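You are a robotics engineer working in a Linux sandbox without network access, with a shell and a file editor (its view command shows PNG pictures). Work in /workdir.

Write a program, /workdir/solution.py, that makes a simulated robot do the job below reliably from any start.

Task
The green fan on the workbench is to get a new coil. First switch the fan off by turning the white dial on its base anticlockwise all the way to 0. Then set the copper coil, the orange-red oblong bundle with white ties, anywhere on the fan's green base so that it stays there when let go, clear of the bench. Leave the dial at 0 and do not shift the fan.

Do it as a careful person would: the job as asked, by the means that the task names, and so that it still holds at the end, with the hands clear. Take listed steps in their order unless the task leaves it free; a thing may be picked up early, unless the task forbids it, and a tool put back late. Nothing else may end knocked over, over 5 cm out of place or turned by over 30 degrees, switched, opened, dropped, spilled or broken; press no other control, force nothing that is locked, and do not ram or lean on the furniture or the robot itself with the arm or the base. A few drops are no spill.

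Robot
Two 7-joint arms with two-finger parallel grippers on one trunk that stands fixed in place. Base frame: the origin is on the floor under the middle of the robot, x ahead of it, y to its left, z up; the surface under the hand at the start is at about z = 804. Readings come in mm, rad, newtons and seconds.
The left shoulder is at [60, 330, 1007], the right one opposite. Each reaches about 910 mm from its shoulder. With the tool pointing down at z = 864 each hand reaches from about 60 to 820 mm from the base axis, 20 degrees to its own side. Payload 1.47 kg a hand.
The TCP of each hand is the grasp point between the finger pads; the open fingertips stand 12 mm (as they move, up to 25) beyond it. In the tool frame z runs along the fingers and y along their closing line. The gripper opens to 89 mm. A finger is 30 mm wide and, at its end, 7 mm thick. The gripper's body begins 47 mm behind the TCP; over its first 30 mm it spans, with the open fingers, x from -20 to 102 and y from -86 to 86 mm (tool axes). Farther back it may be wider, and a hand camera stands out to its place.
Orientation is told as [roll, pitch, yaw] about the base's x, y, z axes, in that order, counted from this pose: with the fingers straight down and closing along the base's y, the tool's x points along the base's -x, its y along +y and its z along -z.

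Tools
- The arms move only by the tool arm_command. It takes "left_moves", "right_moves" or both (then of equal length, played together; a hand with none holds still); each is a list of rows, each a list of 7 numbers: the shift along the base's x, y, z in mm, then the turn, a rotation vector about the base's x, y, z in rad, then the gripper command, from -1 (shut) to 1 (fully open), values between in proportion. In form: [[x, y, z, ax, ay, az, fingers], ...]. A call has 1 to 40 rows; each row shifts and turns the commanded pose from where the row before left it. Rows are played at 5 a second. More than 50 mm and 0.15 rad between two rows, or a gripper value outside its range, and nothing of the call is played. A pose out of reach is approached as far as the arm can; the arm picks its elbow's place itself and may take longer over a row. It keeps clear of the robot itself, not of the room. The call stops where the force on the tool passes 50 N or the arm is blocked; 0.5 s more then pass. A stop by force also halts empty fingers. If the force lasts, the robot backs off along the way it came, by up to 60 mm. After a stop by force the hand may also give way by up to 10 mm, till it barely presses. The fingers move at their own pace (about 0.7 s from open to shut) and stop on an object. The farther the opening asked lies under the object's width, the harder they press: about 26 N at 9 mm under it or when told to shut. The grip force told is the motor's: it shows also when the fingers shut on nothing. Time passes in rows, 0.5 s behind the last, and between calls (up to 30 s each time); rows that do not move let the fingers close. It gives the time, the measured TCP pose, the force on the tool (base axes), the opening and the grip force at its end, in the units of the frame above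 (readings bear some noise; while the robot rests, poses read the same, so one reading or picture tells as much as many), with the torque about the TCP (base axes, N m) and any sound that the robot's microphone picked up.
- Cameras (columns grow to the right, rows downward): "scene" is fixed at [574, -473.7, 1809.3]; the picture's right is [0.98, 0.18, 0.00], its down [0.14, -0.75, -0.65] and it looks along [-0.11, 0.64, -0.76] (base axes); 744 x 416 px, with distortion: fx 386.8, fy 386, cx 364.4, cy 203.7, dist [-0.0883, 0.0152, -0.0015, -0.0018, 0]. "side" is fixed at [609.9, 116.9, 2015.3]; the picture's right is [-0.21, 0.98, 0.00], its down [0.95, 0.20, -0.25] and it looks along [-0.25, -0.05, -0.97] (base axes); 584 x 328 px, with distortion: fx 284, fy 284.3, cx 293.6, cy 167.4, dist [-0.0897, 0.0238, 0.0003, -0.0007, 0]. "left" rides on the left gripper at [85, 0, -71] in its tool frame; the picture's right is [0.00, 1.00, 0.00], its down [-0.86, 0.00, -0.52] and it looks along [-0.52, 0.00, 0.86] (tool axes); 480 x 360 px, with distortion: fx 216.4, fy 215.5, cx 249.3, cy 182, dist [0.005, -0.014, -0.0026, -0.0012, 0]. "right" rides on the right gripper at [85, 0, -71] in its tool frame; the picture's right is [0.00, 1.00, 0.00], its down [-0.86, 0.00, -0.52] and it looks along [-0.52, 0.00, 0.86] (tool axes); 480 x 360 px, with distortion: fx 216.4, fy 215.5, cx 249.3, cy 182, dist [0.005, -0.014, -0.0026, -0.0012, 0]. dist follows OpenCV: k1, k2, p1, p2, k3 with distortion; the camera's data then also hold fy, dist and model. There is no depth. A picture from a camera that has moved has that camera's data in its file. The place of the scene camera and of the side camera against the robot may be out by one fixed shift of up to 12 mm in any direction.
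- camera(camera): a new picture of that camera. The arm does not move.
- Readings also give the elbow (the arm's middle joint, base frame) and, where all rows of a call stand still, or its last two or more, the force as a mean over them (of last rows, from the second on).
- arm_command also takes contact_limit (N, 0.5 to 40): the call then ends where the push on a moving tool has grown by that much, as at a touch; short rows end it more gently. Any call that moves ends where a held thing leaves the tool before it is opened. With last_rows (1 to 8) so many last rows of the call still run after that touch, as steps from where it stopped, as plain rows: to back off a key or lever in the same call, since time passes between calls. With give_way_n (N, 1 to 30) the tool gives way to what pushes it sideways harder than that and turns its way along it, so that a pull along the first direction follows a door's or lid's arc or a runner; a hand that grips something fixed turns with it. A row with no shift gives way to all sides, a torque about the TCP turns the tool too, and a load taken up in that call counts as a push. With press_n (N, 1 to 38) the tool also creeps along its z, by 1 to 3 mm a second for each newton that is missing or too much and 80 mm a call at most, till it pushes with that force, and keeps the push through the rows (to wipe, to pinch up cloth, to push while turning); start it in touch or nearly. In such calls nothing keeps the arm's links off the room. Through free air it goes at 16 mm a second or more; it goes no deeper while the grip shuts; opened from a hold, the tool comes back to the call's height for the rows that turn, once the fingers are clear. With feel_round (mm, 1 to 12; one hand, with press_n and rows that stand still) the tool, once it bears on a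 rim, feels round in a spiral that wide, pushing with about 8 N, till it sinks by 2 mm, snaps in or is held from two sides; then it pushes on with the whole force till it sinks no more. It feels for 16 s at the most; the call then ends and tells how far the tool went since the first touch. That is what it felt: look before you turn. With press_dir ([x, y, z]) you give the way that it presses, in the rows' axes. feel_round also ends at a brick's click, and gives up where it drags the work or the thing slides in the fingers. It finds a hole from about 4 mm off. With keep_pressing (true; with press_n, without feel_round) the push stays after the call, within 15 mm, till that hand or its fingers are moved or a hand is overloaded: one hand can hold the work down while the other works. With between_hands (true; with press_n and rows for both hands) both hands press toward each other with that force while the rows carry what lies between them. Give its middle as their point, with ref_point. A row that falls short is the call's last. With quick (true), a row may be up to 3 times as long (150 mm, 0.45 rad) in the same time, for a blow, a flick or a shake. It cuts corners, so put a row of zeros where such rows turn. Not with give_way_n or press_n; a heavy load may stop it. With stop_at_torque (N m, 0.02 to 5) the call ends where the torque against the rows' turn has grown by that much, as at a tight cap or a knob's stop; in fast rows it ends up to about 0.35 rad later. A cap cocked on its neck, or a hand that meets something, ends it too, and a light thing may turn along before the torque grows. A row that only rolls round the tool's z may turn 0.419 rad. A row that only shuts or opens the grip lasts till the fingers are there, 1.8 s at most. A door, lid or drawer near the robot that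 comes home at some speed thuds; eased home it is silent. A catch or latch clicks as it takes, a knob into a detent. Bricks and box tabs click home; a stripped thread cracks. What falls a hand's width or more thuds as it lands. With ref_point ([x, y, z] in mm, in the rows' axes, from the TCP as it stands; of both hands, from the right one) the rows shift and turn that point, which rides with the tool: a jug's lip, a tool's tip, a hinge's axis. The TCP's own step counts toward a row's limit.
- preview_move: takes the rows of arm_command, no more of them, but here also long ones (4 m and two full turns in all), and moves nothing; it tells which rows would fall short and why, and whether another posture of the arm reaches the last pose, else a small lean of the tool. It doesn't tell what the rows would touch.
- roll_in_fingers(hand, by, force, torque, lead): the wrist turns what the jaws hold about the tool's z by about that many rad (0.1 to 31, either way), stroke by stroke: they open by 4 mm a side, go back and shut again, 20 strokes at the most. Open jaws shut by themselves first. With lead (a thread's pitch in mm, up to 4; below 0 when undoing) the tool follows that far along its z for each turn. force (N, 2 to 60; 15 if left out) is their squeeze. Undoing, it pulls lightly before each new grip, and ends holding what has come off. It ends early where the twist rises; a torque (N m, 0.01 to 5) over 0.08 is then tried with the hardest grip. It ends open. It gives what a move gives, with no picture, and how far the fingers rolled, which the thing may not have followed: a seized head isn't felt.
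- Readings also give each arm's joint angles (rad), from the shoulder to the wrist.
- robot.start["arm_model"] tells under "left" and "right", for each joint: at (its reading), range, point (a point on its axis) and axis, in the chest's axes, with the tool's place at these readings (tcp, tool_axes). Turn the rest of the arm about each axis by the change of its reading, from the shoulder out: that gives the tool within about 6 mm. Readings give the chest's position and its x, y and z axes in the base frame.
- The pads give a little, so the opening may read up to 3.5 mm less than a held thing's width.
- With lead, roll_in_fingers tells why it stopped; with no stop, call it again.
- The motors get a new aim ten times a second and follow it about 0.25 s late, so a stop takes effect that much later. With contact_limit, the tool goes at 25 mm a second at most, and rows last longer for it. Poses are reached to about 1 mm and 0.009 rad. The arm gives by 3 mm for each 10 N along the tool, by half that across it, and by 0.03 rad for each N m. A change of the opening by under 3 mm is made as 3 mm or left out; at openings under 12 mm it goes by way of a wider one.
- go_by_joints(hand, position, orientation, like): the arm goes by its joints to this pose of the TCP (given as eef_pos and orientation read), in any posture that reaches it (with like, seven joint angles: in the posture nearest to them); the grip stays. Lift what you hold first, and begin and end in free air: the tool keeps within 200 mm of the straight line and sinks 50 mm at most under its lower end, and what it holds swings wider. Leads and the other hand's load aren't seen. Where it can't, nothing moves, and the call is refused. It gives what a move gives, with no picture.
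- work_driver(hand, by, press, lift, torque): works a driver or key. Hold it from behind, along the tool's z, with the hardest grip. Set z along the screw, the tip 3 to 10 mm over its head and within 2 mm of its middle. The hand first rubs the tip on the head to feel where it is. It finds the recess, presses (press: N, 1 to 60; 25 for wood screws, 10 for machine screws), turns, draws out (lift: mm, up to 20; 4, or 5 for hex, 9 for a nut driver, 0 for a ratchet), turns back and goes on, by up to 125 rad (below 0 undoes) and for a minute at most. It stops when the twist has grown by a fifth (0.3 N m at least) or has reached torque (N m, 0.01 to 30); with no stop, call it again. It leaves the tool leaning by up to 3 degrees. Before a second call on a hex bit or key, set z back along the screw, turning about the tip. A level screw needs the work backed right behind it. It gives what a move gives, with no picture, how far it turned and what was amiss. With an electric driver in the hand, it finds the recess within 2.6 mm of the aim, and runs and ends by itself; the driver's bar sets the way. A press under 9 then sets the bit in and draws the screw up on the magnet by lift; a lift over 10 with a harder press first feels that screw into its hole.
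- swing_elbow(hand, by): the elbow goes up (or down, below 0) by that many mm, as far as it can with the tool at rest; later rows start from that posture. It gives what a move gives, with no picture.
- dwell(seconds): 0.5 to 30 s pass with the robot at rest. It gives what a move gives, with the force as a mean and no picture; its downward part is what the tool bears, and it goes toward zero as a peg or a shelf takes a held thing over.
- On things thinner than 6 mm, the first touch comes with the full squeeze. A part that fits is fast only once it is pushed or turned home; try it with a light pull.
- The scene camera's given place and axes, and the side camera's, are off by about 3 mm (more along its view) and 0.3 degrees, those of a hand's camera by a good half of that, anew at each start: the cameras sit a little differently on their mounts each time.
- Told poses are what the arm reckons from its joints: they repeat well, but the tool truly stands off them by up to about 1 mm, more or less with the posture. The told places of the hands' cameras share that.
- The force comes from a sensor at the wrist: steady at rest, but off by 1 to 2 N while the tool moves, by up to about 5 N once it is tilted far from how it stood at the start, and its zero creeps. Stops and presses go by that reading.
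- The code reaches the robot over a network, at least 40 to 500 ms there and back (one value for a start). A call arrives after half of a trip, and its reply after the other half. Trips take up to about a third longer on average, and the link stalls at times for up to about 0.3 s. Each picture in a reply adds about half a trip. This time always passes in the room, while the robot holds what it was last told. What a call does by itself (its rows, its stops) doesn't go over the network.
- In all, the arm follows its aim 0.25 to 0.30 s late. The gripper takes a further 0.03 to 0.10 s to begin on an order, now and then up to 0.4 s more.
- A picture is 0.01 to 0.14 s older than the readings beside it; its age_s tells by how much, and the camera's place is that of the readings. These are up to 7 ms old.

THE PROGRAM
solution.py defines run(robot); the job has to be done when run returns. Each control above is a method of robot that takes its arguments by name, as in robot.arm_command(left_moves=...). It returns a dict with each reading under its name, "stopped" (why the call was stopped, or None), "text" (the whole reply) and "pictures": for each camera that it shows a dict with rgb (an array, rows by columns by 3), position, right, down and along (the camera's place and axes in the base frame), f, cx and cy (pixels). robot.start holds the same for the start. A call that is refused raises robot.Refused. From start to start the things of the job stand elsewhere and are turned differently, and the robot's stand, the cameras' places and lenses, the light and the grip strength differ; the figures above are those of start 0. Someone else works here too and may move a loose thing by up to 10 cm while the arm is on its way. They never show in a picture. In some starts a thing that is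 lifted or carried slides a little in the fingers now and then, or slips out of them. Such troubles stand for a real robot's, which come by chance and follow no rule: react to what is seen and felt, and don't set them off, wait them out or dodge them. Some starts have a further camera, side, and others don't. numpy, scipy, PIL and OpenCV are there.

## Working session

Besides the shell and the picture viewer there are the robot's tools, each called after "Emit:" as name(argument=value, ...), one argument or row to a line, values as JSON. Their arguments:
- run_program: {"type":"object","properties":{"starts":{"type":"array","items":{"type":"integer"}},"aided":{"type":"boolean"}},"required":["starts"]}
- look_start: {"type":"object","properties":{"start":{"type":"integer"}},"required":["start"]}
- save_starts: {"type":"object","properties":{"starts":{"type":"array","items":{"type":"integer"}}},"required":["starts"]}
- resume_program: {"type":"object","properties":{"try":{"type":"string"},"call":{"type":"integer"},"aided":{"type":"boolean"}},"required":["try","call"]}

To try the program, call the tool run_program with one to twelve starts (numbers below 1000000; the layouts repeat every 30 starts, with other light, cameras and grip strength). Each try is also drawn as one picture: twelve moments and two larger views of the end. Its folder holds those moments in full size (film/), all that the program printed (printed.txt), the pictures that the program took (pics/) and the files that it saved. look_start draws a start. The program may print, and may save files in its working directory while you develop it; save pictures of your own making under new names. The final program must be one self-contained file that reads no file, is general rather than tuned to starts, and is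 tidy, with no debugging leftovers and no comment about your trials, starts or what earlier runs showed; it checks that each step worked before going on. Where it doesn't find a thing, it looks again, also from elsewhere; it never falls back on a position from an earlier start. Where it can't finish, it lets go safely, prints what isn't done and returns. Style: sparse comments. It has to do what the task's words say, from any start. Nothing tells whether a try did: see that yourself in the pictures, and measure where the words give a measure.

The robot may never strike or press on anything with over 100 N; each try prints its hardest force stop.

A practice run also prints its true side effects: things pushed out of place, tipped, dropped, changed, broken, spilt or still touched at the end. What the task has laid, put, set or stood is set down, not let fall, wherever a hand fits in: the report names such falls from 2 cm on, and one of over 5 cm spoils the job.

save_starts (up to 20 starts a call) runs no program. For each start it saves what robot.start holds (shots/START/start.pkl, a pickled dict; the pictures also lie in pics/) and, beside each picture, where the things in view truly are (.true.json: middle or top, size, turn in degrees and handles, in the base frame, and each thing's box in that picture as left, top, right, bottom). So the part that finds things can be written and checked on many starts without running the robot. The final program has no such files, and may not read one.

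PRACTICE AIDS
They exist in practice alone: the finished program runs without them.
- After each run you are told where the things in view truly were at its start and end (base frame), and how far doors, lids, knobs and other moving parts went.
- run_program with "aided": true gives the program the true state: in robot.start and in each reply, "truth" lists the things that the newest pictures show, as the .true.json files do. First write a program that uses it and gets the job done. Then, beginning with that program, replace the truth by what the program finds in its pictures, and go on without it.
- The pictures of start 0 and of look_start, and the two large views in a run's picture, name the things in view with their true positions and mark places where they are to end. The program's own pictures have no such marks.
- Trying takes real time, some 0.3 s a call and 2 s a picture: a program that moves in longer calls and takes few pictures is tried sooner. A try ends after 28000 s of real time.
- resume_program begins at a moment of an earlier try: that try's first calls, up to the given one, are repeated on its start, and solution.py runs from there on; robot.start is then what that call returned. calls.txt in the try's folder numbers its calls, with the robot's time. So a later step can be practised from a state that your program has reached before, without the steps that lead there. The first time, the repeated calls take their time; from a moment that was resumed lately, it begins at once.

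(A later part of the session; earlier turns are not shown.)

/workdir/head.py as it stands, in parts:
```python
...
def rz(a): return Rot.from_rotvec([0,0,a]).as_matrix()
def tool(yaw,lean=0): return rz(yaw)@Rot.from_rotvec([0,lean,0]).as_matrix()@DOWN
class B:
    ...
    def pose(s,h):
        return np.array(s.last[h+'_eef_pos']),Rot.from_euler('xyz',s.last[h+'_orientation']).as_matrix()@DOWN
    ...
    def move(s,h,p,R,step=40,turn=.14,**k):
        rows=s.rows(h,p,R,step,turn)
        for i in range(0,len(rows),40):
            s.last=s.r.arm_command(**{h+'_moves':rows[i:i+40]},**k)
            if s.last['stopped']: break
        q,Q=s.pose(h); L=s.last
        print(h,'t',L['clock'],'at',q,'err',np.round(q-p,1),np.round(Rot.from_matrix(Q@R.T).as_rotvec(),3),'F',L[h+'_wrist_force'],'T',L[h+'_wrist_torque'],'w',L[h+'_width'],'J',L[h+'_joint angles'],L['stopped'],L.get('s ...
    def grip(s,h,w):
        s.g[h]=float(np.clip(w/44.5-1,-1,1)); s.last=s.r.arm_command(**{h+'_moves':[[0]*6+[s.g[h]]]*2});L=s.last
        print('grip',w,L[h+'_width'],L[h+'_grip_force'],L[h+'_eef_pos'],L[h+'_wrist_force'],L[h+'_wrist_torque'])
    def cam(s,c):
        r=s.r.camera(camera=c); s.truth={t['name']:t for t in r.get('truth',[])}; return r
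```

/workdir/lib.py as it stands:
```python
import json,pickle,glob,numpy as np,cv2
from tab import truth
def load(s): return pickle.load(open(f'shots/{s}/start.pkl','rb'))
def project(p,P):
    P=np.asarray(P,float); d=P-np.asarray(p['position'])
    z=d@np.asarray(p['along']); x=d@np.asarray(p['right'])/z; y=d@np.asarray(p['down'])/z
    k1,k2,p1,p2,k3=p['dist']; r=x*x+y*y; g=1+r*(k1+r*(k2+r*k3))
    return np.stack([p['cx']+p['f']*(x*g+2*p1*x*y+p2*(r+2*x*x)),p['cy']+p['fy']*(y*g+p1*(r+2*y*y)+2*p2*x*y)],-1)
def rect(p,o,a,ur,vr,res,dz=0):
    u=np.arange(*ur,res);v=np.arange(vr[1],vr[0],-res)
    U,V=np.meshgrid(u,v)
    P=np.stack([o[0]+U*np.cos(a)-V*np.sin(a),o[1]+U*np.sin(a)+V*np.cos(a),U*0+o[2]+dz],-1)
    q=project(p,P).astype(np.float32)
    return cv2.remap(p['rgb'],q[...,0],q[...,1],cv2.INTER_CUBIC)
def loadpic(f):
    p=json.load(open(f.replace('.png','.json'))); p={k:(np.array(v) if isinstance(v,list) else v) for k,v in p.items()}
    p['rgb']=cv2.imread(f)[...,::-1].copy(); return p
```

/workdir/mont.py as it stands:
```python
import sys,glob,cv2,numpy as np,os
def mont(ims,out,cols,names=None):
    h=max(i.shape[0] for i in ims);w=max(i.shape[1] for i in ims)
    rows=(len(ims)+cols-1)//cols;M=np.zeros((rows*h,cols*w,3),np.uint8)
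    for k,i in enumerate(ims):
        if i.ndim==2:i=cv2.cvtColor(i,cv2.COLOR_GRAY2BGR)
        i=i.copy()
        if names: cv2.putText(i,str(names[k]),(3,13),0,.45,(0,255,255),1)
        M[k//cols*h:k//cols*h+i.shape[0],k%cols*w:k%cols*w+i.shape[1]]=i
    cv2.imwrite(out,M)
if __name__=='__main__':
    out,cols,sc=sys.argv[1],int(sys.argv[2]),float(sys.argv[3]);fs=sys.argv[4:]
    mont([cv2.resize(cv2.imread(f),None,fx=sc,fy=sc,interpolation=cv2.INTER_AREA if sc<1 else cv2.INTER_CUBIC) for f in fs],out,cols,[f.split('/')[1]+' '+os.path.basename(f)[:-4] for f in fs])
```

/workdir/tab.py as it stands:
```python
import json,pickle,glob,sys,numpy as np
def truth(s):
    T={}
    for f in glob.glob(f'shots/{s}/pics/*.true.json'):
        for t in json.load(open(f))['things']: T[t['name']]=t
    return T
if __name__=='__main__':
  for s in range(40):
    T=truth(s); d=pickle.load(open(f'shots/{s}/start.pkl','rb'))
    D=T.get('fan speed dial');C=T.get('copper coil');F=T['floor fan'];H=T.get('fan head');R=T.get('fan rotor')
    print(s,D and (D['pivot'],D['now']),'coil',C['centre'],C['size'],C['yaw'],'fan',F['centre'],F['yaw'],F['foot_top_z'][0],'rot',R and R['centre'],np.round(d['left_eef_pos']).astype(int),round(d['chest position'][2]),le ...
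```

Emit:
save_starts(
  starts=[64,94,124,154,184,214,244,81,111,141,171,201,84,114,144,174,204,67,97,127],
)

```text
shots/64: start.pkl, pics/000_scene.true.json, pics/000_right.true.json, pics/000_left.true.json, pics/000_side.true.json
shots/94: start.pkl, pics/000_scene.true.json, pics/000_right.true.json, pics/000_left.true.json, pics/000_side.true.json
shots/124: start.pkl, pics/000_scene.true.json, pics/000_right.true.json, pics/000_left.true.json, pics/000_side.true.json
shots/154: start.pkl, pics/000_scene.true.json, pics/000_right.true.json, pics/000_left.true.json, pics/000_side.true.json
shots/184: start.pkl, pics/000_scene.true.json, pics/000_right.true.json, pics/000_left.true.json, pics/000_side.true.json
shots/214: start.pkl, pics/000_scene.true.json, pics/000_right.true.json, pics/000_left.true.json, pics/000_side.true.json
shots/244: start.pkl, pics/000_scene.true.json, pics/000_right.true.json, pics/000_left.true.json, pics/000_side.true.json
shots/81: start.pkl, pics/000_scene.true.json, pics/000_right.true.json, pics/000_left.true.json, pics/000_side.true.json
shots/111: start.pkl, pics/000_scene.true.json, pics/000_right.true.json, pics/000_left.true.json, pics/000_side.true.json
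shots/141: start.pkl, pics/000_scene.true.json, pics/000_right.true.json, pics/000_left.true.json, pics/000_side.true.json
shots/171: start.pkl, pics/000_scene.true.json, pics/000_right.true.json, pics/000_left.true.json, pics/000_side.true.json
shots/201: start.pkl, pics/000_scene.true.json, pics/000_right.true.json, pics/000_left.true.json, pics/000_side.true.json
shots/84: start.pkl, pics/000_scene.true.json, pics/000_right.true.json, pics/000_left.true.json, pics/000_side.true.json
shots/114: start.pkl, pics/000_scene.true.json, pics/000_right.true.json, pics/000_left.true.json, pics/000_side.true.json
shots/144: start.pkl, pics/000_scene.true.json, pics/000_right.true.json, pics/000_left.true.json, pics/000_side.true.json
shots/174: start.pkl, pics/000_scene.true.json, pics/000_right.true.json, pics/000_left.true.json, pics/000_side.true.json
shots/204: start.pkl, pics/000_scene.true.json, pics/000_right.true.json, pics/000_left.true.json, pics/000_side.true.json
shots/67: start.pkl, pics/000_scene.true.json, pics/000_right.true.json, pics/000_left.true.json, pics/000_side.true.json
shots/97: start.pkl, pics/000_scene.true.json, pics/000_right.true.json, pics/000_left.true.json, pics/000_side.true.json
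shots/127: start.pkl, pics/000_scene.true.json, pics/000_right.true.json, pics/000_left.true.json, pics/000_side.true.json
```

Emit:
save_starts(
  starts=[61,91,121,73,103,133,75,105,135,86,116,146,66,96,83,113,72,102,80,82],
)

```text
shots/61: start.pkl, pics/000_scene.true.json, pics/000_right.true.json, pics/000_left.true.json, pics/000_side.true.json
shots/91: start.pkl, pics/000_scene.true.json, pics/000_right.true.json, pics/000_left.true.json, pics/000_side.true.json
shots/121: start.pkl, pics/000_scene.true.json, pics/000_right.true.json, pics/000_left.true.json, pics/000_side.true.json
shots/73: start.pkl, pics/000_scene.true.json, pics/000_right.true.json, pics/000_left.true.json, pics/000_side.true.json
shots/103: start.pkl, pics/000_scene.true.json, pics/000_right.true.json, pics/000_left.true.json, pics/000_side.true.json
shots/133: start.pkl, pics/000_scene.true.json, pics/000_right.true.json, pics/000_left.true.json, pics/000_side.true.json
shots/75: start.pkl, pics/000_scene.true.json, pics/000_right.true.json, pics/000_left.true.json, pics/000_side.true.json
shots/105: start.pkl, pics/000_scene.true.json, pics/000_right.true.json, pics/000_left.true.json, pics/000_side.true.json
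shots/135: start.pkl, pics/000_scene.true.json, pics/000_right.true.json, pics/000_left.true.json, pics/000_side.true.json
shots/86: start.pkl, pics/000_scene.true.json, pics/000_right.true.json, pics/000_left.true.json, pics/000_side.true.json
shots/116: start.pkl, pics/000_scene.true.json, pics/000_right.true.json, pics/000_left.true.json, pics/000_side.true.json
shots/146: start.pkl, pics/000_scene.true.json, pics/000_right.true.json, pics/000_left.true.json, pics/000_side.true.json
shots/66: start.pkl, pics/000_scene.true.json, pics/000_right.true.json, pics/000_left.true.json, pics/000_side.true.json
shots/96: start.pkl, pics/000_scene.true.json, pics/000_right.true.json, pics/000_left.true.json, pics/000_side.true.json
shots/83: start.pkl, pics/000_scene.true.json, pics/000_right.true.json, pics/000_left.true.json, pics/000_side.true.json
shots/113: start.pkl, pics/000_scene.true.json, pics/000_right.true.json, pics/000_left.true.json, pics/000_side.true.json
shots/72: start.pkl, pics/000_scene.true.json, pics/000_right.true.json, pics/000_left.true.json, pics/000_side.true.json
shots/102: start.pkl, pics/000_scene.true.json, pics/000_right.true.json, pics/000_left.true.json, pics/000_side.true.json
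shots/80: start.pkl, pics/000_scene.true.json, pics/000_right.true.json, pics/000_left.true.json, pics/000_side.true.json
shots/82: start.pkl, pics/000_scene.true.json, pics/000_right.true.json, pics/000_left.true.json, pics/000_side.true.json
```

```bash
cd /workdir; python3 -c "
from lib import *
import os
S=sorted(map(int,os.listdir('shots')),key=lambda s:(s%30,s))
for s in S:
    T=truth(s);T0=truth(s%30);d=load(s)
    o=np.array(T['fan speed dial']['pivot']);sh=o-T0['fan speed dial']['pivot']
    dl,dr=np.hypot(o[0]-60,o[1]-330),np.hypot(o[0]-60,o[1]+330)
    if abs(sh[:2]).max()>2 or d['left_eef_pos'][2]<1300 or T['fan speed dial']['now']!=80 or len(d['pictures'])<4 or dl>690: print(s%30,s,o,sh[:2],T['floor fan']['yaw']-63,T['floor fan']['yaw']-T0['floor fan']['yaw'],round(dl),round(dr),T['copper coil']['centre'][:2],np.round(d['left_eef_pos']),np.round(d['left_orientation'],1),len(d['pictures']))
" | sed 's/\.0\b//g; s/, /,/g; s/\. / /g'
```

```text
1 31 [572  83 852.] [-49  51.] 44 0 568 658 [317,-44] [ 288  140 1348.] [ 0 -0  0.] 4
1 61 [721  31 863.] [100  -1.] 44 0 725 753 [467,-95] [ 293  131 1359.] [0 0 0.] 4
1 91 [572  83 850.] [-49  51.] 44 0 568 658 [317,-44] [ 265  180 1367.] [0 0 0.] 4
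4 4 [737  81 868.] [0 0.] 44 0 721 792 [421,-9] [ 288  140 1364.] [ 0  0 -0.] 4
4 34 [776 -72 861.] [  39 -153.] 44 0 821 761 [459,-162] [ 327  330 1229.] [0 0 0.] 4
4 64 [676 -65 855.] [ -61 -146.] 44 0 732 671 [360,-155] [ 303  104 1350.] [ 0  0 -0.] 4
4 94 [776 -72 862.] [  39 -153.] 44 0 821 761 [459,-162] [ 327  331 1230.] [-0  0  0.] 4
4 124 [676 -65 854.] [ -61 -146.] 44 0 732 671 [360,-155] [ 327  330 1230.] [ 0 -0  0.] 4
4 154 [676 -65 853.] [ -61 -146.] 44 0 732 671 [360,-155] [ 327  330 1230.] [0 0 0.] 4
4 184 [730 -18 866.] [ -7 -99.] 44 0 755 739 [413,-109] [ 294  127 1361.] [0 0 0.] 4
4 214 [730 -18 866.] [ -7 -99.] 44 0 755 739 [413,-109] [ 327  330 1229.] [-0  0 -0.] 4
4 244 [737  81 858.] [0 0.] 44 0 721 792 [421,-9] [ 272  169 1354.] [ 0 -0  0.] 4
7 67 [659  28 866.] [0 0.] 29 0 671 698 [359,-105] [ 434  330 1230.] [0 0 0.] 4
13 13 [628  16 863.] [0 0.] 41 0 649 665 [412,-194] [ 326  330 1229.] [0 0 0.] 4
15 45 [602  64 868.] [-54 -45.] 38 0 604 670 [515,-148] [ 434  330 1229.] [0 0 0.] 4
15 75 [602  64 853.] [-54 -45.] 38 0 604 670 [515,-149] [ 284  148 1348.] [ 0  0 -0.] 4
15 105 [602  64 857.] [-54 -45.] 38 0 604 670 [515,-149] [ 299  114 1353.] [ 0  0 -0.] 4
15 135 [602  64 862.] [-54 -45.] 38 0 604 670 [515,-149] [ 292  131 1358.] [0 0 0.] 4
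20 20 [520  72 868.] [0 0.] 17 0 527 611 [486,-205] [ 434  330 1229.] [-0  0  0.] 4
20 80 [520  72 867.] [0 0.] 17 0 527 611 [486,-205] [ 327  330 1230.] [ 0 -0  0.] 4
21 21 [704  59 863.] [0 0.] 43 0 699 752 [362,54] [ 272  168 1359.] [-0 -0 -0.] 4
21 51 [750   6 854.] [ 46 -53.] 43 0 762 767 [408,0] [ 302  108 1349.] [ 0  0 -0.] 4
21 81 [750   6 870.] [ 46 -53.] 43 0 762 767 [408,0] [ 434  330 1230.] [ 0  0 -0.] 4
21 111 [696 -40 865.] [ -8 -99.] 43 0 736 699 [354,-46] [ 327  331 1229.] [0 0 0.] 4
21 141 [742 -94 864.] [  38 -153.] 43 0 803 722 [400,-100] [ 327  330 1229.] [0 0 0.] 4
21 171 [750   6 859.] [ 46 -53.] 43 0 762 767 [408,0] [ 293  131 1355.] [-0  0  0.] 4
21 201 [704  59 863.] [0 0.] 43 0 699 752 [362,54] [ 290  135 1359.] [0 0 0.] 4
22 22 [529  75 861.] [0 0.] 25 0 534 620 [350,-206] [ 434  330 1230.] [0 0 0.] 4
22 52 [581 123 853.] [52 48.] 25 0 561 690 [402,-158] [ 274  166 1348.] [0 0 0.] 4
24 24 [696  30 862.] [0 0.] 24 0 703 731 [489,-56] [ 283  150 1358.] [-0 -0  0.] 4
24 54 [696  30 857.] [0 0.] 24 0 703 731 [489,-56] [ 301  109 1353.] [0 0 0.] 4
24 84 [646 -19 853.] [-50 -49.] 24 0 682 663 [439,-105] [ 304   99 1349.] [ 0 -0  0.] 4
24 114 [646 -19 858.] [-50 -49.] 24 0 682 663 [439,-105] [ 302  107 1354.] [0 0 0.] 4
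24 144 [646 -19 858.] [-50 -49.] 24 0 682 663 [439,-105] [ 434  329 1229.] [ 0  0 -0.] 4
24 174 [696  30 856.] [0 0.] 24 0 703 731 [489,-56] [ 294  127 1352.] [0 0 0.] 4
24 204 [646 -19 851.] [-50 -49.] 24 0 682 663 [439,-105] [ 309   85 1347.] [0 0 0.] 4
26 86 [504 122 866.] [-100    2.] 75 0 490 634 [365,-134] [ 292  132 1362.] [0 0 0.] 4
26 116 [553  71 868.] [-51 -49.] 75 0 557 635 [414,-185] [ 289  139 1363.] [-0 -0  0.] 4
26 146 [504 121 852.] [-100    1.] 75 0 491 633 [365,-134] [ 282  154 1347.] [ 0  0 -0.] 4
29 59 [712  75 870.] [100  -6.] 31 0 700 768 [447,-122] [ 279  156 1366.] [0 0 0.] 4
```

```bash
cd /workdir; cat head.py > solution.py; cat >> solution.py <<'E'
def run(robot):
    b=B(robot); T={t['name']:t for t in robot.start['truth']}
    tr=lambda n:[t for t in b.last['truth'] if t['name']==n][0]
    o=np.array(T['fan speed dial']['pivot']);a=np.radians(T['floor fan']['yaw']-62.5);F=rz(a)
    b.move('right',[250,-400,1300],tool(-.6))
    y=a-.35
    b.move('left',o+F@[-100,30,200],tool(y))
    for w in (89,70,50,16):
        b.grip('left',w)
        b.move('left',o+F@[-35,0,45],tool(a)) if w<89 else b.move('left',o+F@[0,0,45],tool(a+1.57))
        p,R=b.pose('left')
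        b.move('left',p-[0,0,38],R,step=1,contact_limit=3)
        print('TOUCH',w,b.pose('left')[0]-o)
        b.move('left',p+[0,0,10],R)
    b.move('left',o+[0,0,50],tool(y+1.57));b.move('left',o+[0,0,30],tool(y+1.57),step=.5,contact_limit=3);print('TOP',b.pose('left')[0]-o)
    b.move('left',o+[0,0,55],tool(y+1.57))
    b.move('left',o+[0,0,55],tool(y));b.move('left',o+[0,0,40],tool(y));b.move('left',o+[0,0,20],tool(y),step=.5,contact_limit=3);print('DISC',b.pose('left')[0]-o)
    p=b.pose('left')[0]+[0,0,4];p[:2]=o[:2]
    b.move('left',p,tool(y));b.cam('left')
    b.grip('left',0);b.cam('left')
    for k in range(1,22):
        L=b.last=robot.arm_command(left_moves=[[0,0,0,0,0,np.radians(2),-1]]*2)
        print(k*4,round(np.degrees(L['left_orientation'][2]-y),1),tr('fan speed dial')['now'],L['left_wrist_force'],L['left_wrist_torque'],L['left_width'],[l for l in L['text'].split('\n') if not l.startswith(('left','right','chest','clock'))])
    b.cam('left');b.grip('left',20);print(tr('fan speed dial'),tr('floor fan'))
    b.move('left',o+[0,0,60],tool(y+1.45));b.cam('left')
    b.grip('left',89)
    b.move('left',o+F@[-100,35,120],tool(a+1.9,.55));b.cam('left')
    c=np.array(T['copper coil']['centre']);y=np.radians(T['copper coil']['yaw']+270);R=tool(y,.55)
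    b.move('left',c+[0,0,100],R);b.cam('left')
    b.move('left',c-R[:,2]*15,R);b.cam('left');b.grip('left',0);b.cam('left')
    b.move('left',c-R[:,2]*15+[0,0,95],R);b.cam('left');print(tr('copper coil'))
    R=tool(a+1.9,.55)
    b.move('left',o+F@[-60,-40,55]-R[:,2]*15,R);b.cam('left')
    b.move('left',o+F@[62,0,55]-R[:,2]*15,R,step=20,contact_limit=8);b.cam('left');b.cam('scene');print(tr('copper coil'))
    b.move('left',o+F@[62,0,10]-R[:,2]*15,R,step=2,contact_limit=4);b.cam('left');b.cam('scene');print(tr('copper coil'),b.last['text'][:300])
    b.grip('left',62);b.cam('left');b.cam('scene');print(tr('copper coil'))
    b.move('left',b.pose('left')[0]-R[:,2]*70,R,step=20,contact_limit=8);b.cam('left');b.cam('scene');print(tr('copper coil'))
E
sed -i "s/,'J',L\[h+'_joint angles'\]//; s/np.round(Rot.from_matrix(Q@R.T).as_rotvec(),3),//" solution.py
```

```text
(no output)
```

Emit:
run_program(
  starts=[0],
  aided=true,
)

```text
start 0: the program ran to its end; ended at 153 s after 78 calls; force stops 0; side effects: none; picture: runs/007_start0/film.png
truly, at the start (base frame, mm): fan speed dial middle [495.0, 110.0, 870.0], turned to 80.0 degrees (shut 0.0, open 120.0); copper coil middle [455.0, -141.0, 822.0], turned -69.0 degrees; floor fan middle [543.0, 160.0, 1003.0], turned 111.0 degrees; fan rotor middle [641.0, 188.0, 1339.0], turned to 44766.7 degrees (shut 0.0, open 360.0); fan head middle [663.0, 256.0, 1307.0], turned to -0.2 degrees (shut 0.0, open -24.0)
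truly, at the end (base frame, mm): fan speed dial middle [496.0, 109.0, 870.0], turned to 0.0 degrees (shut 0.0, open 120.0); copper coil middle [537.0, 156.0, 880.0], turned -113.0 degrees; floor fan middle [544.0, 160.0, 1003.0], turned 111.0 degrees; left bench drawer middle [434.0, -9.0, 668.0], slid to 0.0 (shut 0.0, open 320.0); fan head middle [662.0, 256.0, 1307.0], turned to -0.2 degrees (shut 0.0, open -24.0); fan rotor middle [641.0, 188.0, 1339.0], turned to 658540.5 degrees (shut 0.0, open 360.0); clutch lining middle [576.0, -221.0, 810.0], turned -75.0 degrees; clutch lining middle [617.0, -214.0, 814.0], turned -95.0 degrees; clutch lining middle [666.0, -202.0, 812.0], turned -27.0 degrees
truly, parts that move: fan speed dial turns from 0 (shut) to 120 (open) degrees: 80 at the start, -0 to 80.8 on the way, 0 at the end; fan rotor turns from 0 (shut) to 360 (open) degrees: 44766.7 at the start, 44766.7 to 658540 on the way, 658540 at the end; fan head turns from 0 (shut) to -24 (open) degrees: -0.2 at the start, -0.2 to -0.2 on the way, -0.2 at the end; left bench drawer slides from 0 (shut) to 320 (open) mm: 0 at the start, 0 to 0 on the way, 0 at the end
w': 111.0, 'tilt': 0, 'foot_top_z': [804.0, 1203.0]}
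left t 111.2 at [494.2 111.6 926.6] err [-0.8  1.6  2.6] F [0.0, 0.6, 0.2] T [-0.08, 0.02, 0.0] w 20.0 None None
grip 89 88.4 0.0 [494.4, 111.5, 926.6] [-0.2, 0.0, 0.3] [-0.01, -0.02, 0.0]
left t 116.2 at [402.6  58.  983.5] err [ 0.1 -0.3 -0.5] F [-0.1, 0.3, -0.1] T [-0.06, -0.01, -0.01] w 88.4 None None
left t 119.2 at [ 455.  -141.1  922.8] err [ 0.  -0.1  0.8] F [-0.2, 0.3, 0.3] T [-0.06, 0.02, -0.03] w 88.4 None None
left t 121.4 at [ 447.4 -144.6  835.8] err [-0.3 -0.8  1. ] F [-0.1, 0.2, 0.6] T [-0.07, 0.05, -0.03] w 88.4 None None
grip 0 48.0 25.7 [447.4, -144.2, 835.6] [0.5, -0.3, 0.4] [-0.09, 0.21, 0.0]
left t 125.9 at [ 447.9 -143.   928.6] err [ 0.2  0.8 -1.2] F [0.7, 1.0, -2.7] T [-0.13, 0.09, -0.06] w 48.0 None None
{'name': 'copper coil', 'centre': [455.0, -140.0, 915.0], 'size': [48.0, 130.0, 36.0], 'yaw': -69.0, 'tilt': 0, 'foot_top_z': [897.0, 933.0]}
left t 129.6 at [477.9  40.1 932.7] err [-0.1 -1.5  0.9] F [0.2, 0.5, -2.7] T [-0.06, 0.07, -0.04] w 48.0 None None
left t 137.2 at [528.9 161.  931.7] err [ 0.1  1.5 -0.1] F [0.0, 0.4, -2.5] T [-0.02, 0.05, -0.02] w 48.0 None None
{'name': 'copper coil', 'centre': [537.0, 158.0, 918.0], 'size': [48.0, 130.0, 36.0], 'yaw': -113.0, 'tilt': 0, 'foot_top_z': [900.0, 936.0]}
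left t 143.6 at [529.5 158.6 893.5] err [ 0.7 -0.9  6.7] F [0.2, 0.3, -2.2] T [-0.05, 0.09, -0.05] w 48.0 stopped in row 21 (left hand): the force on the tool changed by as much as was asked; the commanded pose now lies on the row's line, as far along as the tool got None
{'name': 'copper coil', 'centre': [537.0, 156.0, 880.0], 'size': [48.0, 130.0, 36.0], 'yaw': -113.0, 'tilt': 0, 'foot_top_z': [862.0, 898.0]} clock: 143.6
left_eef_pos: [529.5, 158.6, 893.5]
left_orientation: [-0.002, 0.553, 2.743]
left_wrist_force: [0.2, 0.3, -2.2]
left_wrist_torque: [-0.05, 0.09, -0.05]
left_width: 48.0
left_grip_force: 25.9
left_joint angles: [-0.113, -0.021, 0.496, 2.55, 0.248, 0.059, -0.257]
left_elbow: [102.1, 309.8
grip 62 61.6 0.1 [529.8, 158.9, 893.7] [0.5, 0.4, 0.3] [-0.05, 0.08, -0.04]
{'name': 'copper coil', 'centre': [537.0, 156.0, 880.0], 'size': [48.0, 130.0, 36.0], 'yaw': -113.0, 'tilt': 0, 'foot_top_z': [862.0, 898.0]}
left t 151.4 at [495.4 172.8 953. ] err [-0.6 -0.2 -0.4] F [0.3, 0.2, 0.2] T [-0.03, 0.06, -0.01] w 61.6 None None
{'name': 'copper coil', 'centre': [537.0, 156.0, 880.0], 'size': [48.0, 130.0, 36.0], 'yaw': -113.0, 'tilt': 0, 'foot_top_z': [862.0, 898.0]}
```

```bash
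cd /workdir; grep -v "None None" runs/007_start0/printed.txt | head -43 | cut -c1-150; python3 mont.py v/a.png 5 .8 $(ls runs/007_start0/pics/*left.png | tail -14); python3 mont.py v/b.png 2 1 $(ls runs/007_start0/pics/*scene.png | tail -2)
```

```text
grip 89 88.8 0.0 [405.7, 54.6, 1064.0] [-0.2, 0.1, 0.2] [-0.01, -0.02, 0.0]
left t 18.7 at [495.6 110.3 873.9] err [-0.2 -0.4  4. ] F [0.2, 0.4, 0.2] T [-0.05, 0.04, 0.0] w 88.8 stopped in row 37 (left hand): the force on the 
TOUCH 89 [0.6 0.3 9.9]
grip 70 70.0 0.2 [495.6, 110.7, 918.2] [0.0, 0.3, 0.0] [-0.03, 0.0, 0.0]
left t 32.1 at [471.7  84.1 880.6] err [-0.1 -0.3 10.4] F [0.2, 0.4, 0.7] T [-0.06, 0.02, 0.0] w 70.0 stopped in row 31 (left hand): the force on the 
TOUCH 70 [-23.3 -25.9  16.6]
grip 50 50.0 0.0 [472.0, 85.0, 918.1] [0.2, 0.4, 0.2] [-0.06, 0.04, -0.01]
left t 42.8 at [471.9  83.3 884.6] err [ 0.8 -0.3 14.1] F [-0.2, 0.2, 0.6] T [-0.02, -0.04, 0.0] w 50.0 stopped in row 28 (left hand): the force on th
TOUCH 50 [-23.1 -26.7  20.6]
grip 16 16.0 0.0 [470.6, 83.8, 918.0] [0.2, 0.5, 0.2] [-0.07, 0.05, 0.0]
left t 53.0 at [472.   83.7 886.9] err [ 0.3 -0.1 15. ] F [-0.1, 0.4, 0.5] T [-0.06, 0.0, 0.01] w 16.0 stopped in row 26 (left hand): the force on the
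TOUCH 16 [-23.  -26.3  22.9]
left t 61.0 at [495.  109.9 908.1] err [ 0.  -0.1 14.1] F [-0.4, 0.4, 0.8] T [-0.04, -0.03, 0.0] w 16.0 stopped in row 16 (left hand): the force on th
TOP [ 0.  -0.1 44.1]
left t 72.1 at [494.5 109.8 895. ] err [-0.5 -0.2 11. ] F [0.0, 0.6, 0.8] T [-0.08, 0.03, 0.0] w 16.0 stopped in row 22 (left hand): the force on the 
DISC [-0.5 -0.2 31. ]
grip 0 8.0 26.4 [495.1, 110.6, 898.5] [-0.7, 1.3, 0.1] [-0.04, 0.06, 0.02]
4 4.0 76.6 [0.3, 0.0, 0.3] [-0.01, 0.06, -0.04] 8.0 []
8 7.9 72.7 [0.1, -0.2, 0.0] [-0.06, -0.04, -0.04] 8.0 []
12 12.1 68.5 [1.3, -0.7, -2.8] [-0.03, 0.01, -0.01] 8.0 []
16 16.0 64.7 [0.6, -0.1, -3.0] [-0.06, 0.06, 0.0] 8.0 []
20 20.0 60.6 [0.1, 0.1, -3.6] [-0.04, -0.05, 0.0] 8.0 []
24 23.9 56.8 [0.0, 1.0, -3.4] [-0.09, 0.0, 0.0] 8.0 []
28 27.9 52.7 [0.0, 0.7, -3.4] [-0.06, 0.0, 0.0] 8.0 []
32 32.2 48.5 [-1.3, 2.5, -2.9] [-0.05, -0.05, 0.02] 8.0 []
36 36.1 44.6 [-1.7, 2.6, -3.0] [-0.06, -0.08, 0.04] 8.0 []
40 40.1 40.5 [-1.6, 2.6, -2.9] [-0.11, -0.05, 0.01] 8.0 ['heard: click']
44 43.9 36.8 [-1.7, 3.0, -2.7] [-0.12, -0.09, -0.04] 8.0 []
48 48.0 32.7 [-1.2, 3.0, -2.8] [-0.09, -0.02, -0.03] 8.0 []
52 51.9 28.6 [-1.2, 3.4, -3.2] [-0.1, -0.06, -0.02] 8.0 []
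56 56.0 24.7 [-0.9, 3.7, -3.1] [-0.17, 0.0, -0.01] 8.0 []
60 59.8 20.8 [-1.1, 3.3, -2.8] [-0.09, -0.02, 0.0] 8.0 []
64 63.9 16.7 [-1.2, 2.9, -3.1] [-0.09, -0.04, 0.0] 8.0 []
68 68.2 12.5 [-1.1, 2.7, -2.7] [-0.07, 0.0, 0.02] 8.0 []
72 72.2 8.5 [-1.3, 2.7, -2.8] [-0.08, -0.03, 0.01] 8.0 []
76 76.1 4.6 [-1.1, 2.7, -2.9] [-0.08, 0.0, 0.05] 8.0 []
80 80.1 0.6 [-0.4, 3.1, -3.2] [-0.05, 0.02, 0.01] 8.0 ['heard: click']
84 82.4 -0.0 [2.2, 0.2, -3.8] [-0.02, 0.01, -0.85] 8.8 []
grip 20 20.0 0.1 [495.4, 109.1, 896.3] [-0.1, 0.3, 0.3] [-0.05, -0.01, 0.0]
{'name': 'fan speed dial', 'centre': [496.0, 109.0, 870.0], 'handles': [[496.0, 109.0, 876.0]], 'moves': 'turns', 'axis': [0.0, 0.0, -1.0], 'pivot': [
grip 89 88.4 0.0 [494.4, 111.5, 926.6] [-0.2, 0.0, 0.3] [-0.01, -0.02, 0.0]
grip 0 48.0 25.7 [447.4, -144.2, 835.6] [0.5, -0.3, 0.4] [-0.09, 0.21, 0.0]
{'name': 'copper coil', 'centre': [455.0, -140.0, 915.0], 'size': [48.0, 130.0, 36.0], 'yaw': -69.0, 'tilt': 0, 'foot_top_z': [897.0, 933.0]}
```

View /workdir/v/a.png

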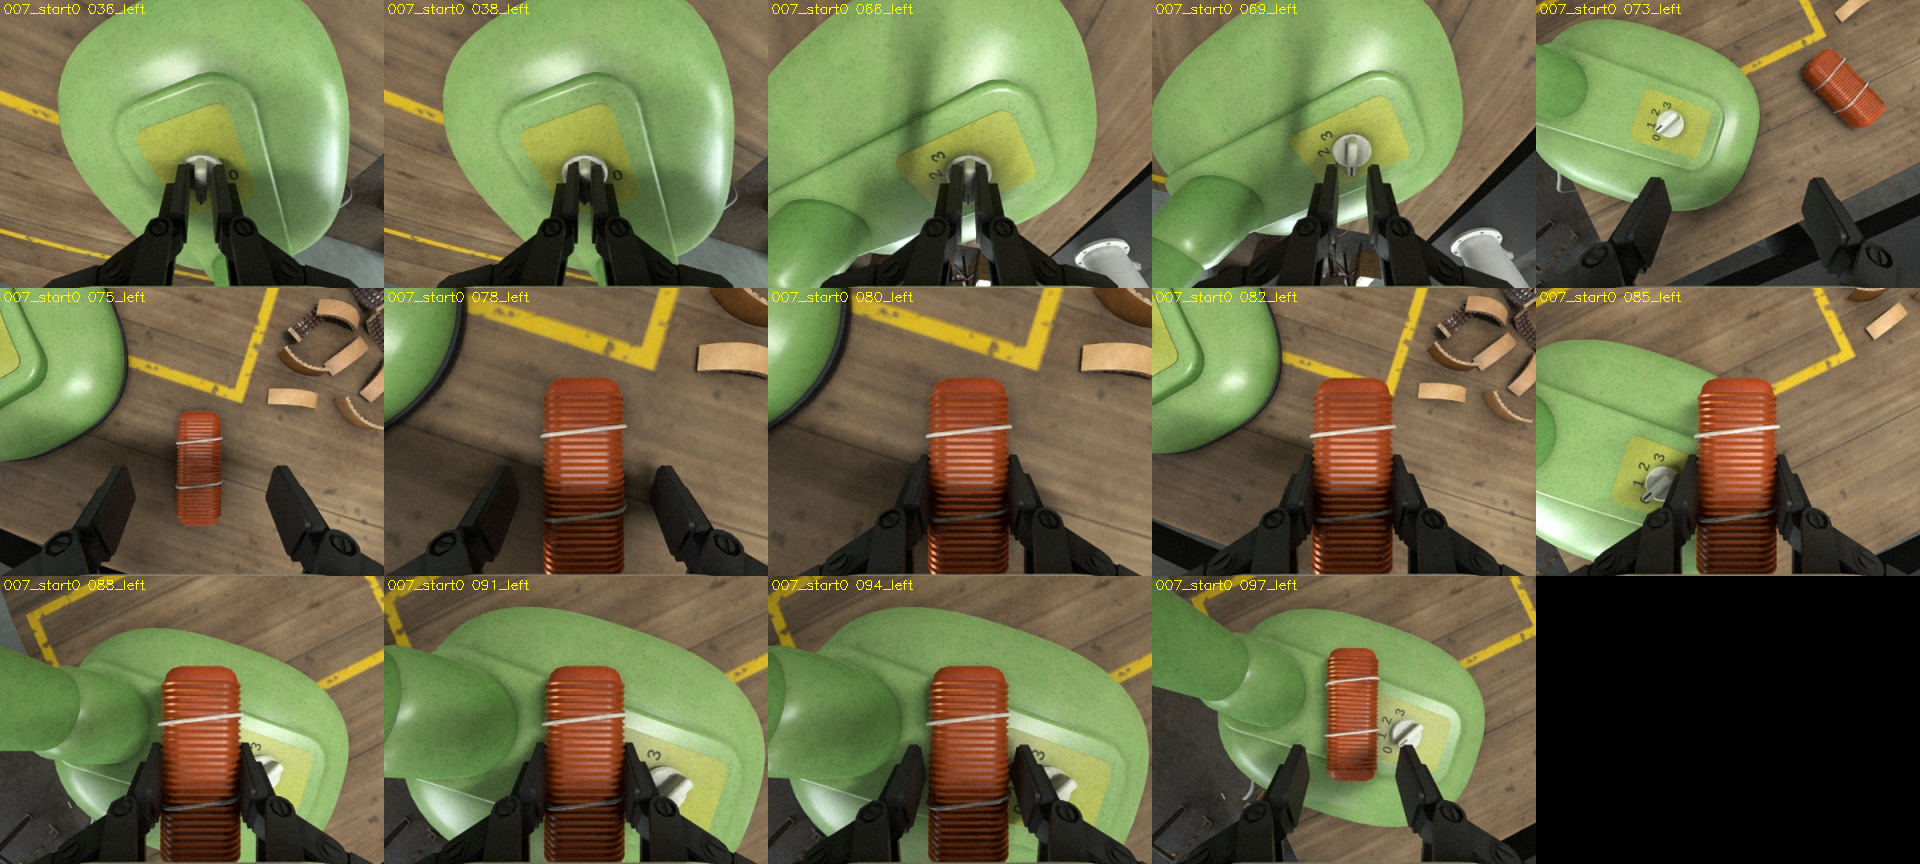

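```bash
cd /workdir; python3 -c "
from lib import *
import os
S=sorted(map(int,os.listdir('shots')))
for s in S:
    d=load(s)
    if d['left_eef_pos'][2]<1300 and s<100 or s in (6,91): print(s,np.round(d['left_eef_pos']),np.round(d['left_joint angles'],1),np.round(d['right_eef_pos']),np.round(d['right_joint angles'],1),np.round(d['right_orientation'],1))
st={}
for s in S:
    d=load(s);T=truth(s);o=np.array(T['fan speed dial']['pivot']);a=np.radians(T['floor fan']['yaw']-62.5)
    Rm=np.array([[np.cos(a),np.sin(a),0],[-np.sin(a),np.cos(a),0],[0,0,1]]);c=np.array(T['copper coil']['centre']);y=np.radians(T['copper coil']['yaw'])
    for cam in ('left','right','scene'):
        if d['left_eef_pos'][2]<1300 and cam!='scene': continue
        p=d['pictures'][cam];hsv=cv2.cvtColor(cv2.blur(p['rgb'],(2,2)).astype(np.float32)/255,cv2.COLOR_RGB2HSV)
        for n,P in dict(label=[-32,0,0]@Rm+o,green=[80,0,0]@Rm+o,front=[-75,0,-15]@Rm+o,dial=o+[0,0,10],coil=c+[0,0,15],bench=c+[45*np.cos(y),45*np.sin(y),0]*np.array(1.5)-[0,0,18]).items():
            q=np.round(project(p,P)).astype(int)
            if 0<=q[0]<hsv.shape[1] and 0<=q[1]<hsv.shape[0]: st.setdefault(n,[]).append(hsv[q[1],q[0]])
np.set_printoptions(suppress=True,precision=2,linewidth=150)
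for n,v in st.items(): print(n,*np.percentile(v,[1,5,50,95,99],axis=0).T)
z=[truth(s)['floor fan']['foot_top_z'][0] for s in S];print(min(z),max(z),set(len(load(s)['pictures']) for s in S),set((p['model'],len(p['dist'])) for s in S for p in load(s)['pictures'].values()))
print([ (s,load(s)['pictures']['left']['f']) for s in range(0,8)])
"; python3 mont.py v/a.png 4 .8 shots/{34,81}/pics/000_{left,right}.png shots/{94,141}/pics/000_{left,right}.png; python3 mont.py v/b.png 3 .7 shots/{34,81,94,141,22,51}/pics/000_scene.png; python3 -c "
import cv2,numpy as np
a=cv2.imread('v/a.png');b=cv2.imread('v/b.png');cv2.imwrite('v/a.png',np.vstack([a,b[:,:a.shape[1]]]))"
```

```text
6 [ 240.  212. 1359.] [ 1.  -0.3 -0.2  1.1 -0.1  2.4 -2.4] [ 328. -330. 1229.] [ 0.9 -0.7 -0.4  1.7 -0.3  2.  -2.7] [-0.  0.  0.]
13 [ 326.  330. 1229.] [-1.  -0.7  0.5  1.7  0.3  2.   2.7] [ 281. -154. 1359.] [ 0.7 -0.1 -0.   0.8 -0.   2.4 -2.5] [0. 0. 0.]
20 [ 434.  330. 1229.] [ 1.9 -0.8 -0.9  1.4 -0.7  2.2 -2.4] [ 327. -330. 1229.] [-1.1 -0.7  0.5  1.7  0.4  2.   2.6] [ 0.  0. -0.]
22 [ 434.  330. 1230.] [ 1.5 -0.5 -0.9  1.5 -0.4  2.  -2.7] [ 283. -151. 1356.] [ 0.7 -0.1  0.   0.9  0.   2.4 -2.5] [-0.  0.  0.]
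34 [ 327.  330. 1229.] [-1.2 -0.8  0.5  1.7  0.4  2.1  2.6] [ 277. -161. 1356.] [ 0.7 -0.1 -0.   0.9 -0.   2.4 -2.5] [0. 0. 0.]
45 [ 434.  330. 1229.] [ 1.9 -0.8 -0.9  1.4 -0.7  2.2 -2.4] [ 327. -330. 1229.] [-1.1 -0.7  0.5  1.7  0.4  2.   2.6] [0. 0. 0.]
67 [ 434.  330. 1230.] [ 1.8 -0.8 -0.9  1.4 -0.7  2.2 -2.5] [ 287. -142. 1361.] [ 0.8 -0.  -0.1  0.7 -0.   2.4 -2.4] [0. 0. 0.]
80 [ 327.  330. 1230.] [-0.9 -0.7  0.4  1.7  0.3  2.   2.7] [ 288. -142. 1363.] [ 0.7  0.   0.   0.7 -0.   2.4 -2.4] [ 0.  0. -0.]
81 [ 434.  330. 1230.] [ 1.8 -0.8 -0.9  1.4 -0.7  2.2 -2.5] [ 290. -136. 1365.] [ 0.8  0.1 -0.1  0.6  0.   2.5 -2.4] [0. 0. 0.]
91 [ 265.  180. 1367.] [ 0.8 -0.1 -0.1  0.9 -0.   2.4 -2.5] [ 327. -330. 1229.] [-1.1 -0.7  0.5  1.7  0.4  2.   2.6] [0. 0. 0.]
94 [ 327.  331. 1230.] [-1.2 -0.7  0.5  1.7  0.4  2.1  2.6] [ 291. -133. 1357.] [ 0.7 -0.   0.   0.7  0.   2.4 -2.4] [0. 0. 0.]
label [53.75 56.75 62.13 68.84 72.02] [0.39 0.47 0.55 0.6  0.62] [0.59 0.63 0.77 0.92 1.  ]
green [ 72.63  78.21  85.94  95.95 101.06] [0.22 0.34 0.4  0.44 0.46] [0.57 0.62 0.74 0.89 0.99]
front [ 67.06  73.71  85.59  97.49 102.22] [0.12 0.23 0.37 0.43 0.45] [0.53 0.57 0.72 0.92 1.  ]
dial [ 37.23  42.4   57.42  92.31 143.08] [0.01 0.04 0.12 0.25 0.34] [0.46 0.52 0.88 1.   1.  ]
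coil [14.39 15.1  16.73 18.93 22.14] [0.52 0.61 0.75 0.81 0.82] [0.5  0.55 0.68 0.87 0.91]
bench [24.69 26.2  30.   44.13 92.04] [0.07 0.27 0.38 0.62 0.67] [0.2  0.38 0.51 0.71 0.85]
790.0 810.0 {4} {('radial', 5)}
[(0, 216.4), (1, 216.4), (2, 216.4), (3, 216.4), (4, 216.4), (5, 216.4), (6, 216.4), (7, 216.4)]
```

View /workdir/v/a.png

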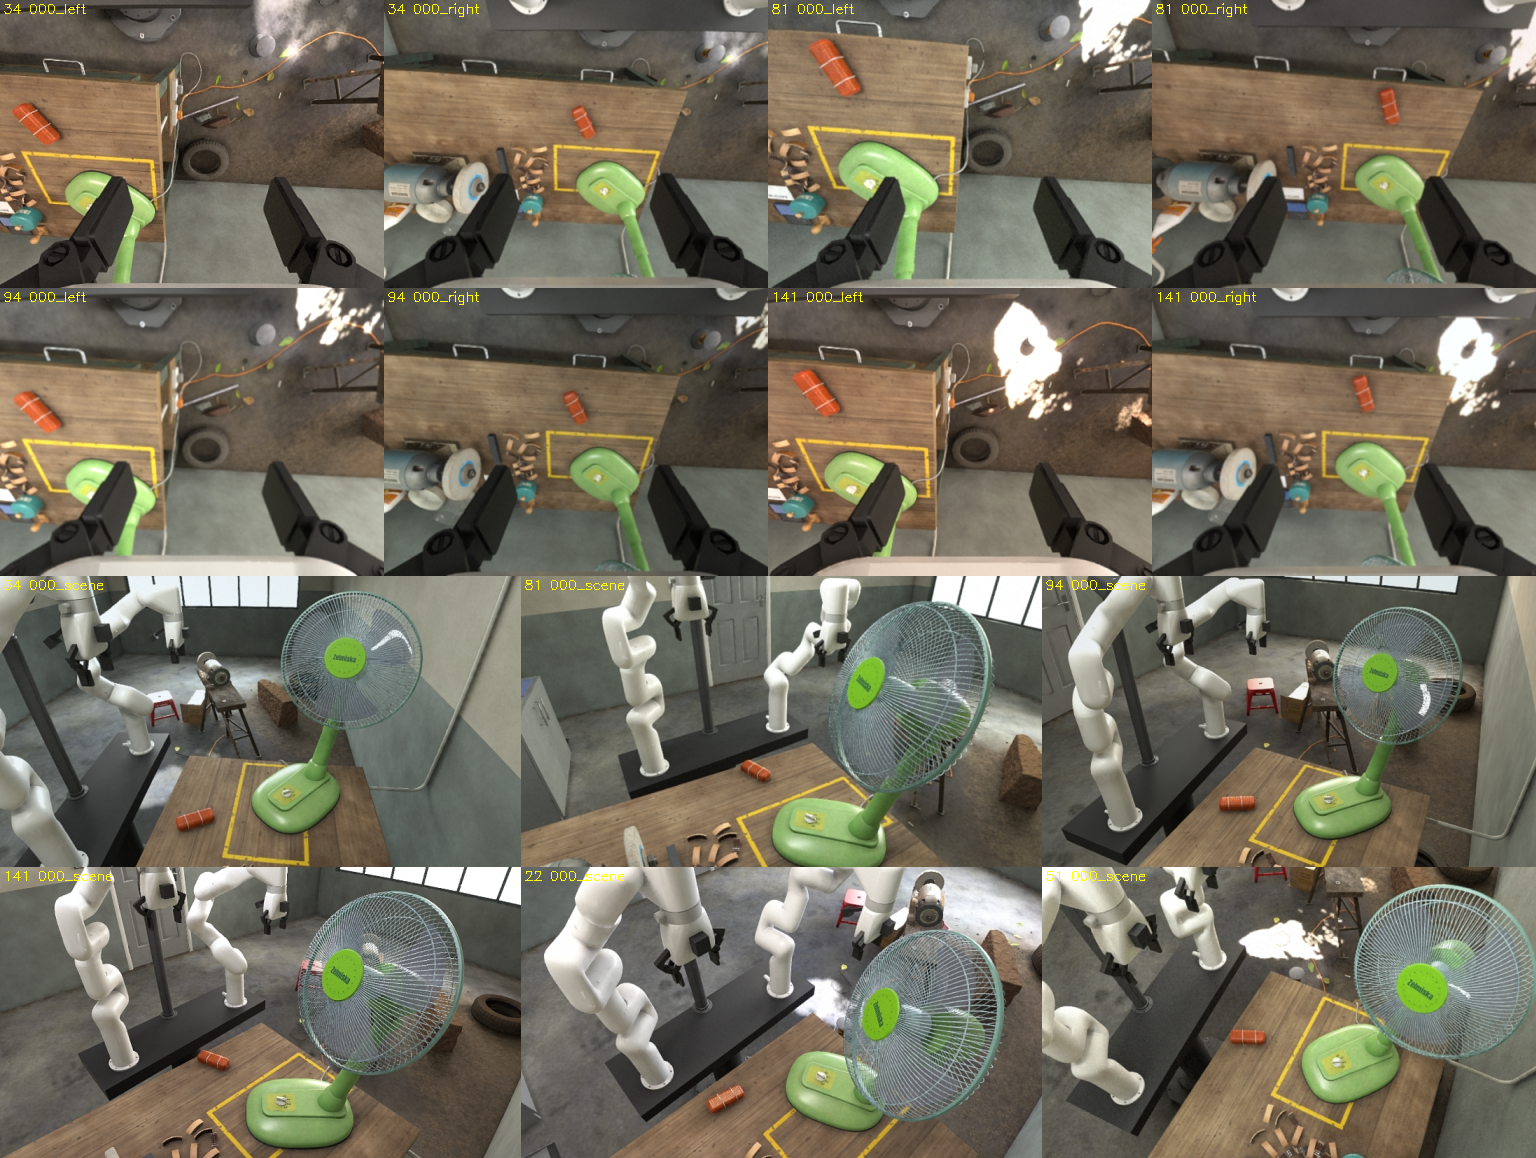

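```bash
cd /workdir; cat > fit1.py <<'E'
from lib import *
import os
from mont import mont
from scipy.ndimage import map_coordinates as mc
from scipy.optimize import least_squares
S=sorted(map(int,os.listdir('shots')))
def RM(a): return np.array([[np.cos(a),np.sin(a),0],[-np.sin(a),np.cos(a),0],[0,0,1]])
P=[];A=[];V=[]
for s in S:
    T=truth(s);o=np.array(T['fan speed dial']['pivot'])-[0,0,2];R=RM(np.radians(T['floor fan']['yaw']-62.5))
    if 'fan rotor' in T: P.append(R@(T['fan rotor']['pivot']-o));A.append(R@T['fan rotor']['axis'])
    d=load(s);V.append((d['pictures'],o,R))
piv=np.mean(P,0);ax=np.mean(A,0);ax/=np.linalg.norm(ax);print(piv,np.std(P,0),ax)
e1=np.cross(ax,[0,0,1]);e1/=np.linalg.norm(e1);e2=np.cross(ax,e1)
t=np.linspace(0,6.28,60)[:,None,None,None];off=np.arange(-30,30,2.)[:,None,None];r=np.arange(170,220,2.)[None,:,None]
X=piv+ax*off+r*(np.cos(t)*e1+np.sin(t)*e2);acc=0
for pics,o,R in V:
  for c in('scene','side'):
    p=pics[c];im=p['rgb'].astype(float);f=np.minimum(im[...,1],im[...,2])-im[...,0];q=project(p,X@R+o);acc=acc+mc(f,[q[...,1],q[...,0]],order=1).mean(0)
i,j=np.unravel_index(acc.argmax(),acc.shape);print('rim',off[i,0,0],r[0,j,0])
# green occupancy slices
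ims=[]
def sl(X):
    acc=0;n=0
    for pics,o,R in V:
      for c in ('scene','left','right'):
        p=pics[c];h=cv2.cvtColor(p['rgb'],cv2.COLOR_RGB2HSV);f=((h[...,0]<26)&(h[...,1]>50)&(h[...,2]>70)).astype(float);q=project(p,X@R+o)
        acc=acc+mc(f,[q[...,1],q[...,0]],order=1);n+=1
    return cv2.cvtColor(np.uint8(255*np.sqrt(np.clip(acc/n*3,0,1))),cv2.COLOR_GRAY2BGR)
U,W=np.meshgrid(np.arange(-150,300,1.),np.arange(175,-175,-1.))
for X in (np.stack([U,W,U*0-50],-1),np.stack([U,W,U*0-25],-1),np.stack([U,U*0,W+100],-1)):
    im=sl(X)
    for u in range(0,450,50):
        for v in range(25,350,50): cv2.drawMarker(im,(u,v),(0,0,255),0,6)
    ims.append(im)
c=np.array([455,-141,822.])
for f,dz in (('003_start0/pics/038',10),('007_start0/pics/075',10)):
    im=rect(loadpic(f'runs/{f}_left.png'),c,np.radians(21),(-90,90),(-50,50),.4,dz)[...,::-1].copy()
    for u in (-65,0,65):
        for v in (-24,24): cv2.drawMarker(im,(round((u+90)/.4),round((50-v)/.4)),(255,0,0),0,8)
    ims.append(im)
p=loadpic('runs/003_start0/pics/029_left.png');h=cv2.cvtColor(p['rgb'].astype(np.float32)/255,cv2.COLOR_RGB2HSV)[...,0];ims.append(cv2.applyColorMap(np.uint8(np.clip(h*2,0,255)),cv2.COLORMAP_JET)[:350,:450])
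mont(ims,'v/a.png',3)
# label outline
pts=[]
for k in ('008','010','023','026','029','033'):
    p=loadpic(f'runs/003_start0/pics/{k}_left.png');im=rect(p,[495,110,862],np.radians(48.5),(-55,55),(-45,45),.2)
    h=cv2.cvtColor(cv2.GaussianBlur(im,(0,0),3).astype(np.float32)/255,cv2.COLOR_RGB2HSV)[...,0]
    th=(np.median(h[150:300,70:130])+np.median(h[20:45,100:400]))/2
    cn=max(cv2.findContours((h<th).astype(np.uint8),0,1)[0],key=cv2.contourArea)[:,0];x=cn[:,0]*.2-55;y=45-cn[:,1]*.2
    def res(q):
        u=(x-q[0])*np.cos(q[2])+(y-q[1])*np.sin(q[2]);v=-(x-q[0])*np.sin(q[2])+(y-q[1])*np.cos(q[2])
        a=abs(u)-q[3]+q[6];b=abs(v)-q[4]-q[5]*u+q[6]
        return np.hypot(np.maximum(a,0),np.maximum(b,0))+np.minimum(np.maximum(a,b),0)-q[6]
    q=least_squares(res,[0,0,0,46,34,.03,8],loss='cauchy',f_scale=.5).x
    im=rect(p,[495,110,862],np.radians(48.5),(-25,25),(-25,25),.2,4);s=cv2.cvtColor(im,cv2.COLOR_RGB2HSV)[...,1]
    m=cv2.morphologyEx((s<75).astype(np.uint8),cv2.MORPH_CLOSE,np.ones((15,15)));dt=cv2.distanceTransform(m,cv2.DIST_L2,5);i,j=np.unravel_index(dt.argmax(),dt.shape)
    print(k,np.round(q,3),'disc',round(j*.2-25,1),round(25-i*.2,1),dt.max()*.2)
E
python3 -c "
import numpy as np;np.set_printoptions(suppress=True,linewidth=150);exec(open('fit1.py').read())"
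```

```text
[155.48038659 -57.34673538 476.35714286] [0.52359846 0.8583098  0.47915742] [-0.8359246  -0.36506424  0.40982699]
rim 0.0 194.0
008 [ 0.834 -0.567  0.007 47.455 35.277  0.029 10.941] disc 0.8 -0.2 16.976437
010 [ 1.046 -0.715  0.006 47.824 35.491  0.029 10.743] disc 1.2 -0.8 17.415815
023 [ 0.706 -0.709  0.007 47.604 35.413  0.031 10.87 ] disc 0.2 -0.8 17.335817
026 [ 0.49   0.409  0.008 47.794 35.494  0.032 10.892] disc -0.2 0.8 17.51939
029 [-0.211  0.608  0.01  47.695 35.394  0.031 10.732] disc -1.2 0.4 17.657057
033 [ 2.75   0.444  0.006 47.558 35.239  0.033 10.814] disc 2.6 0.6 17.23939
```

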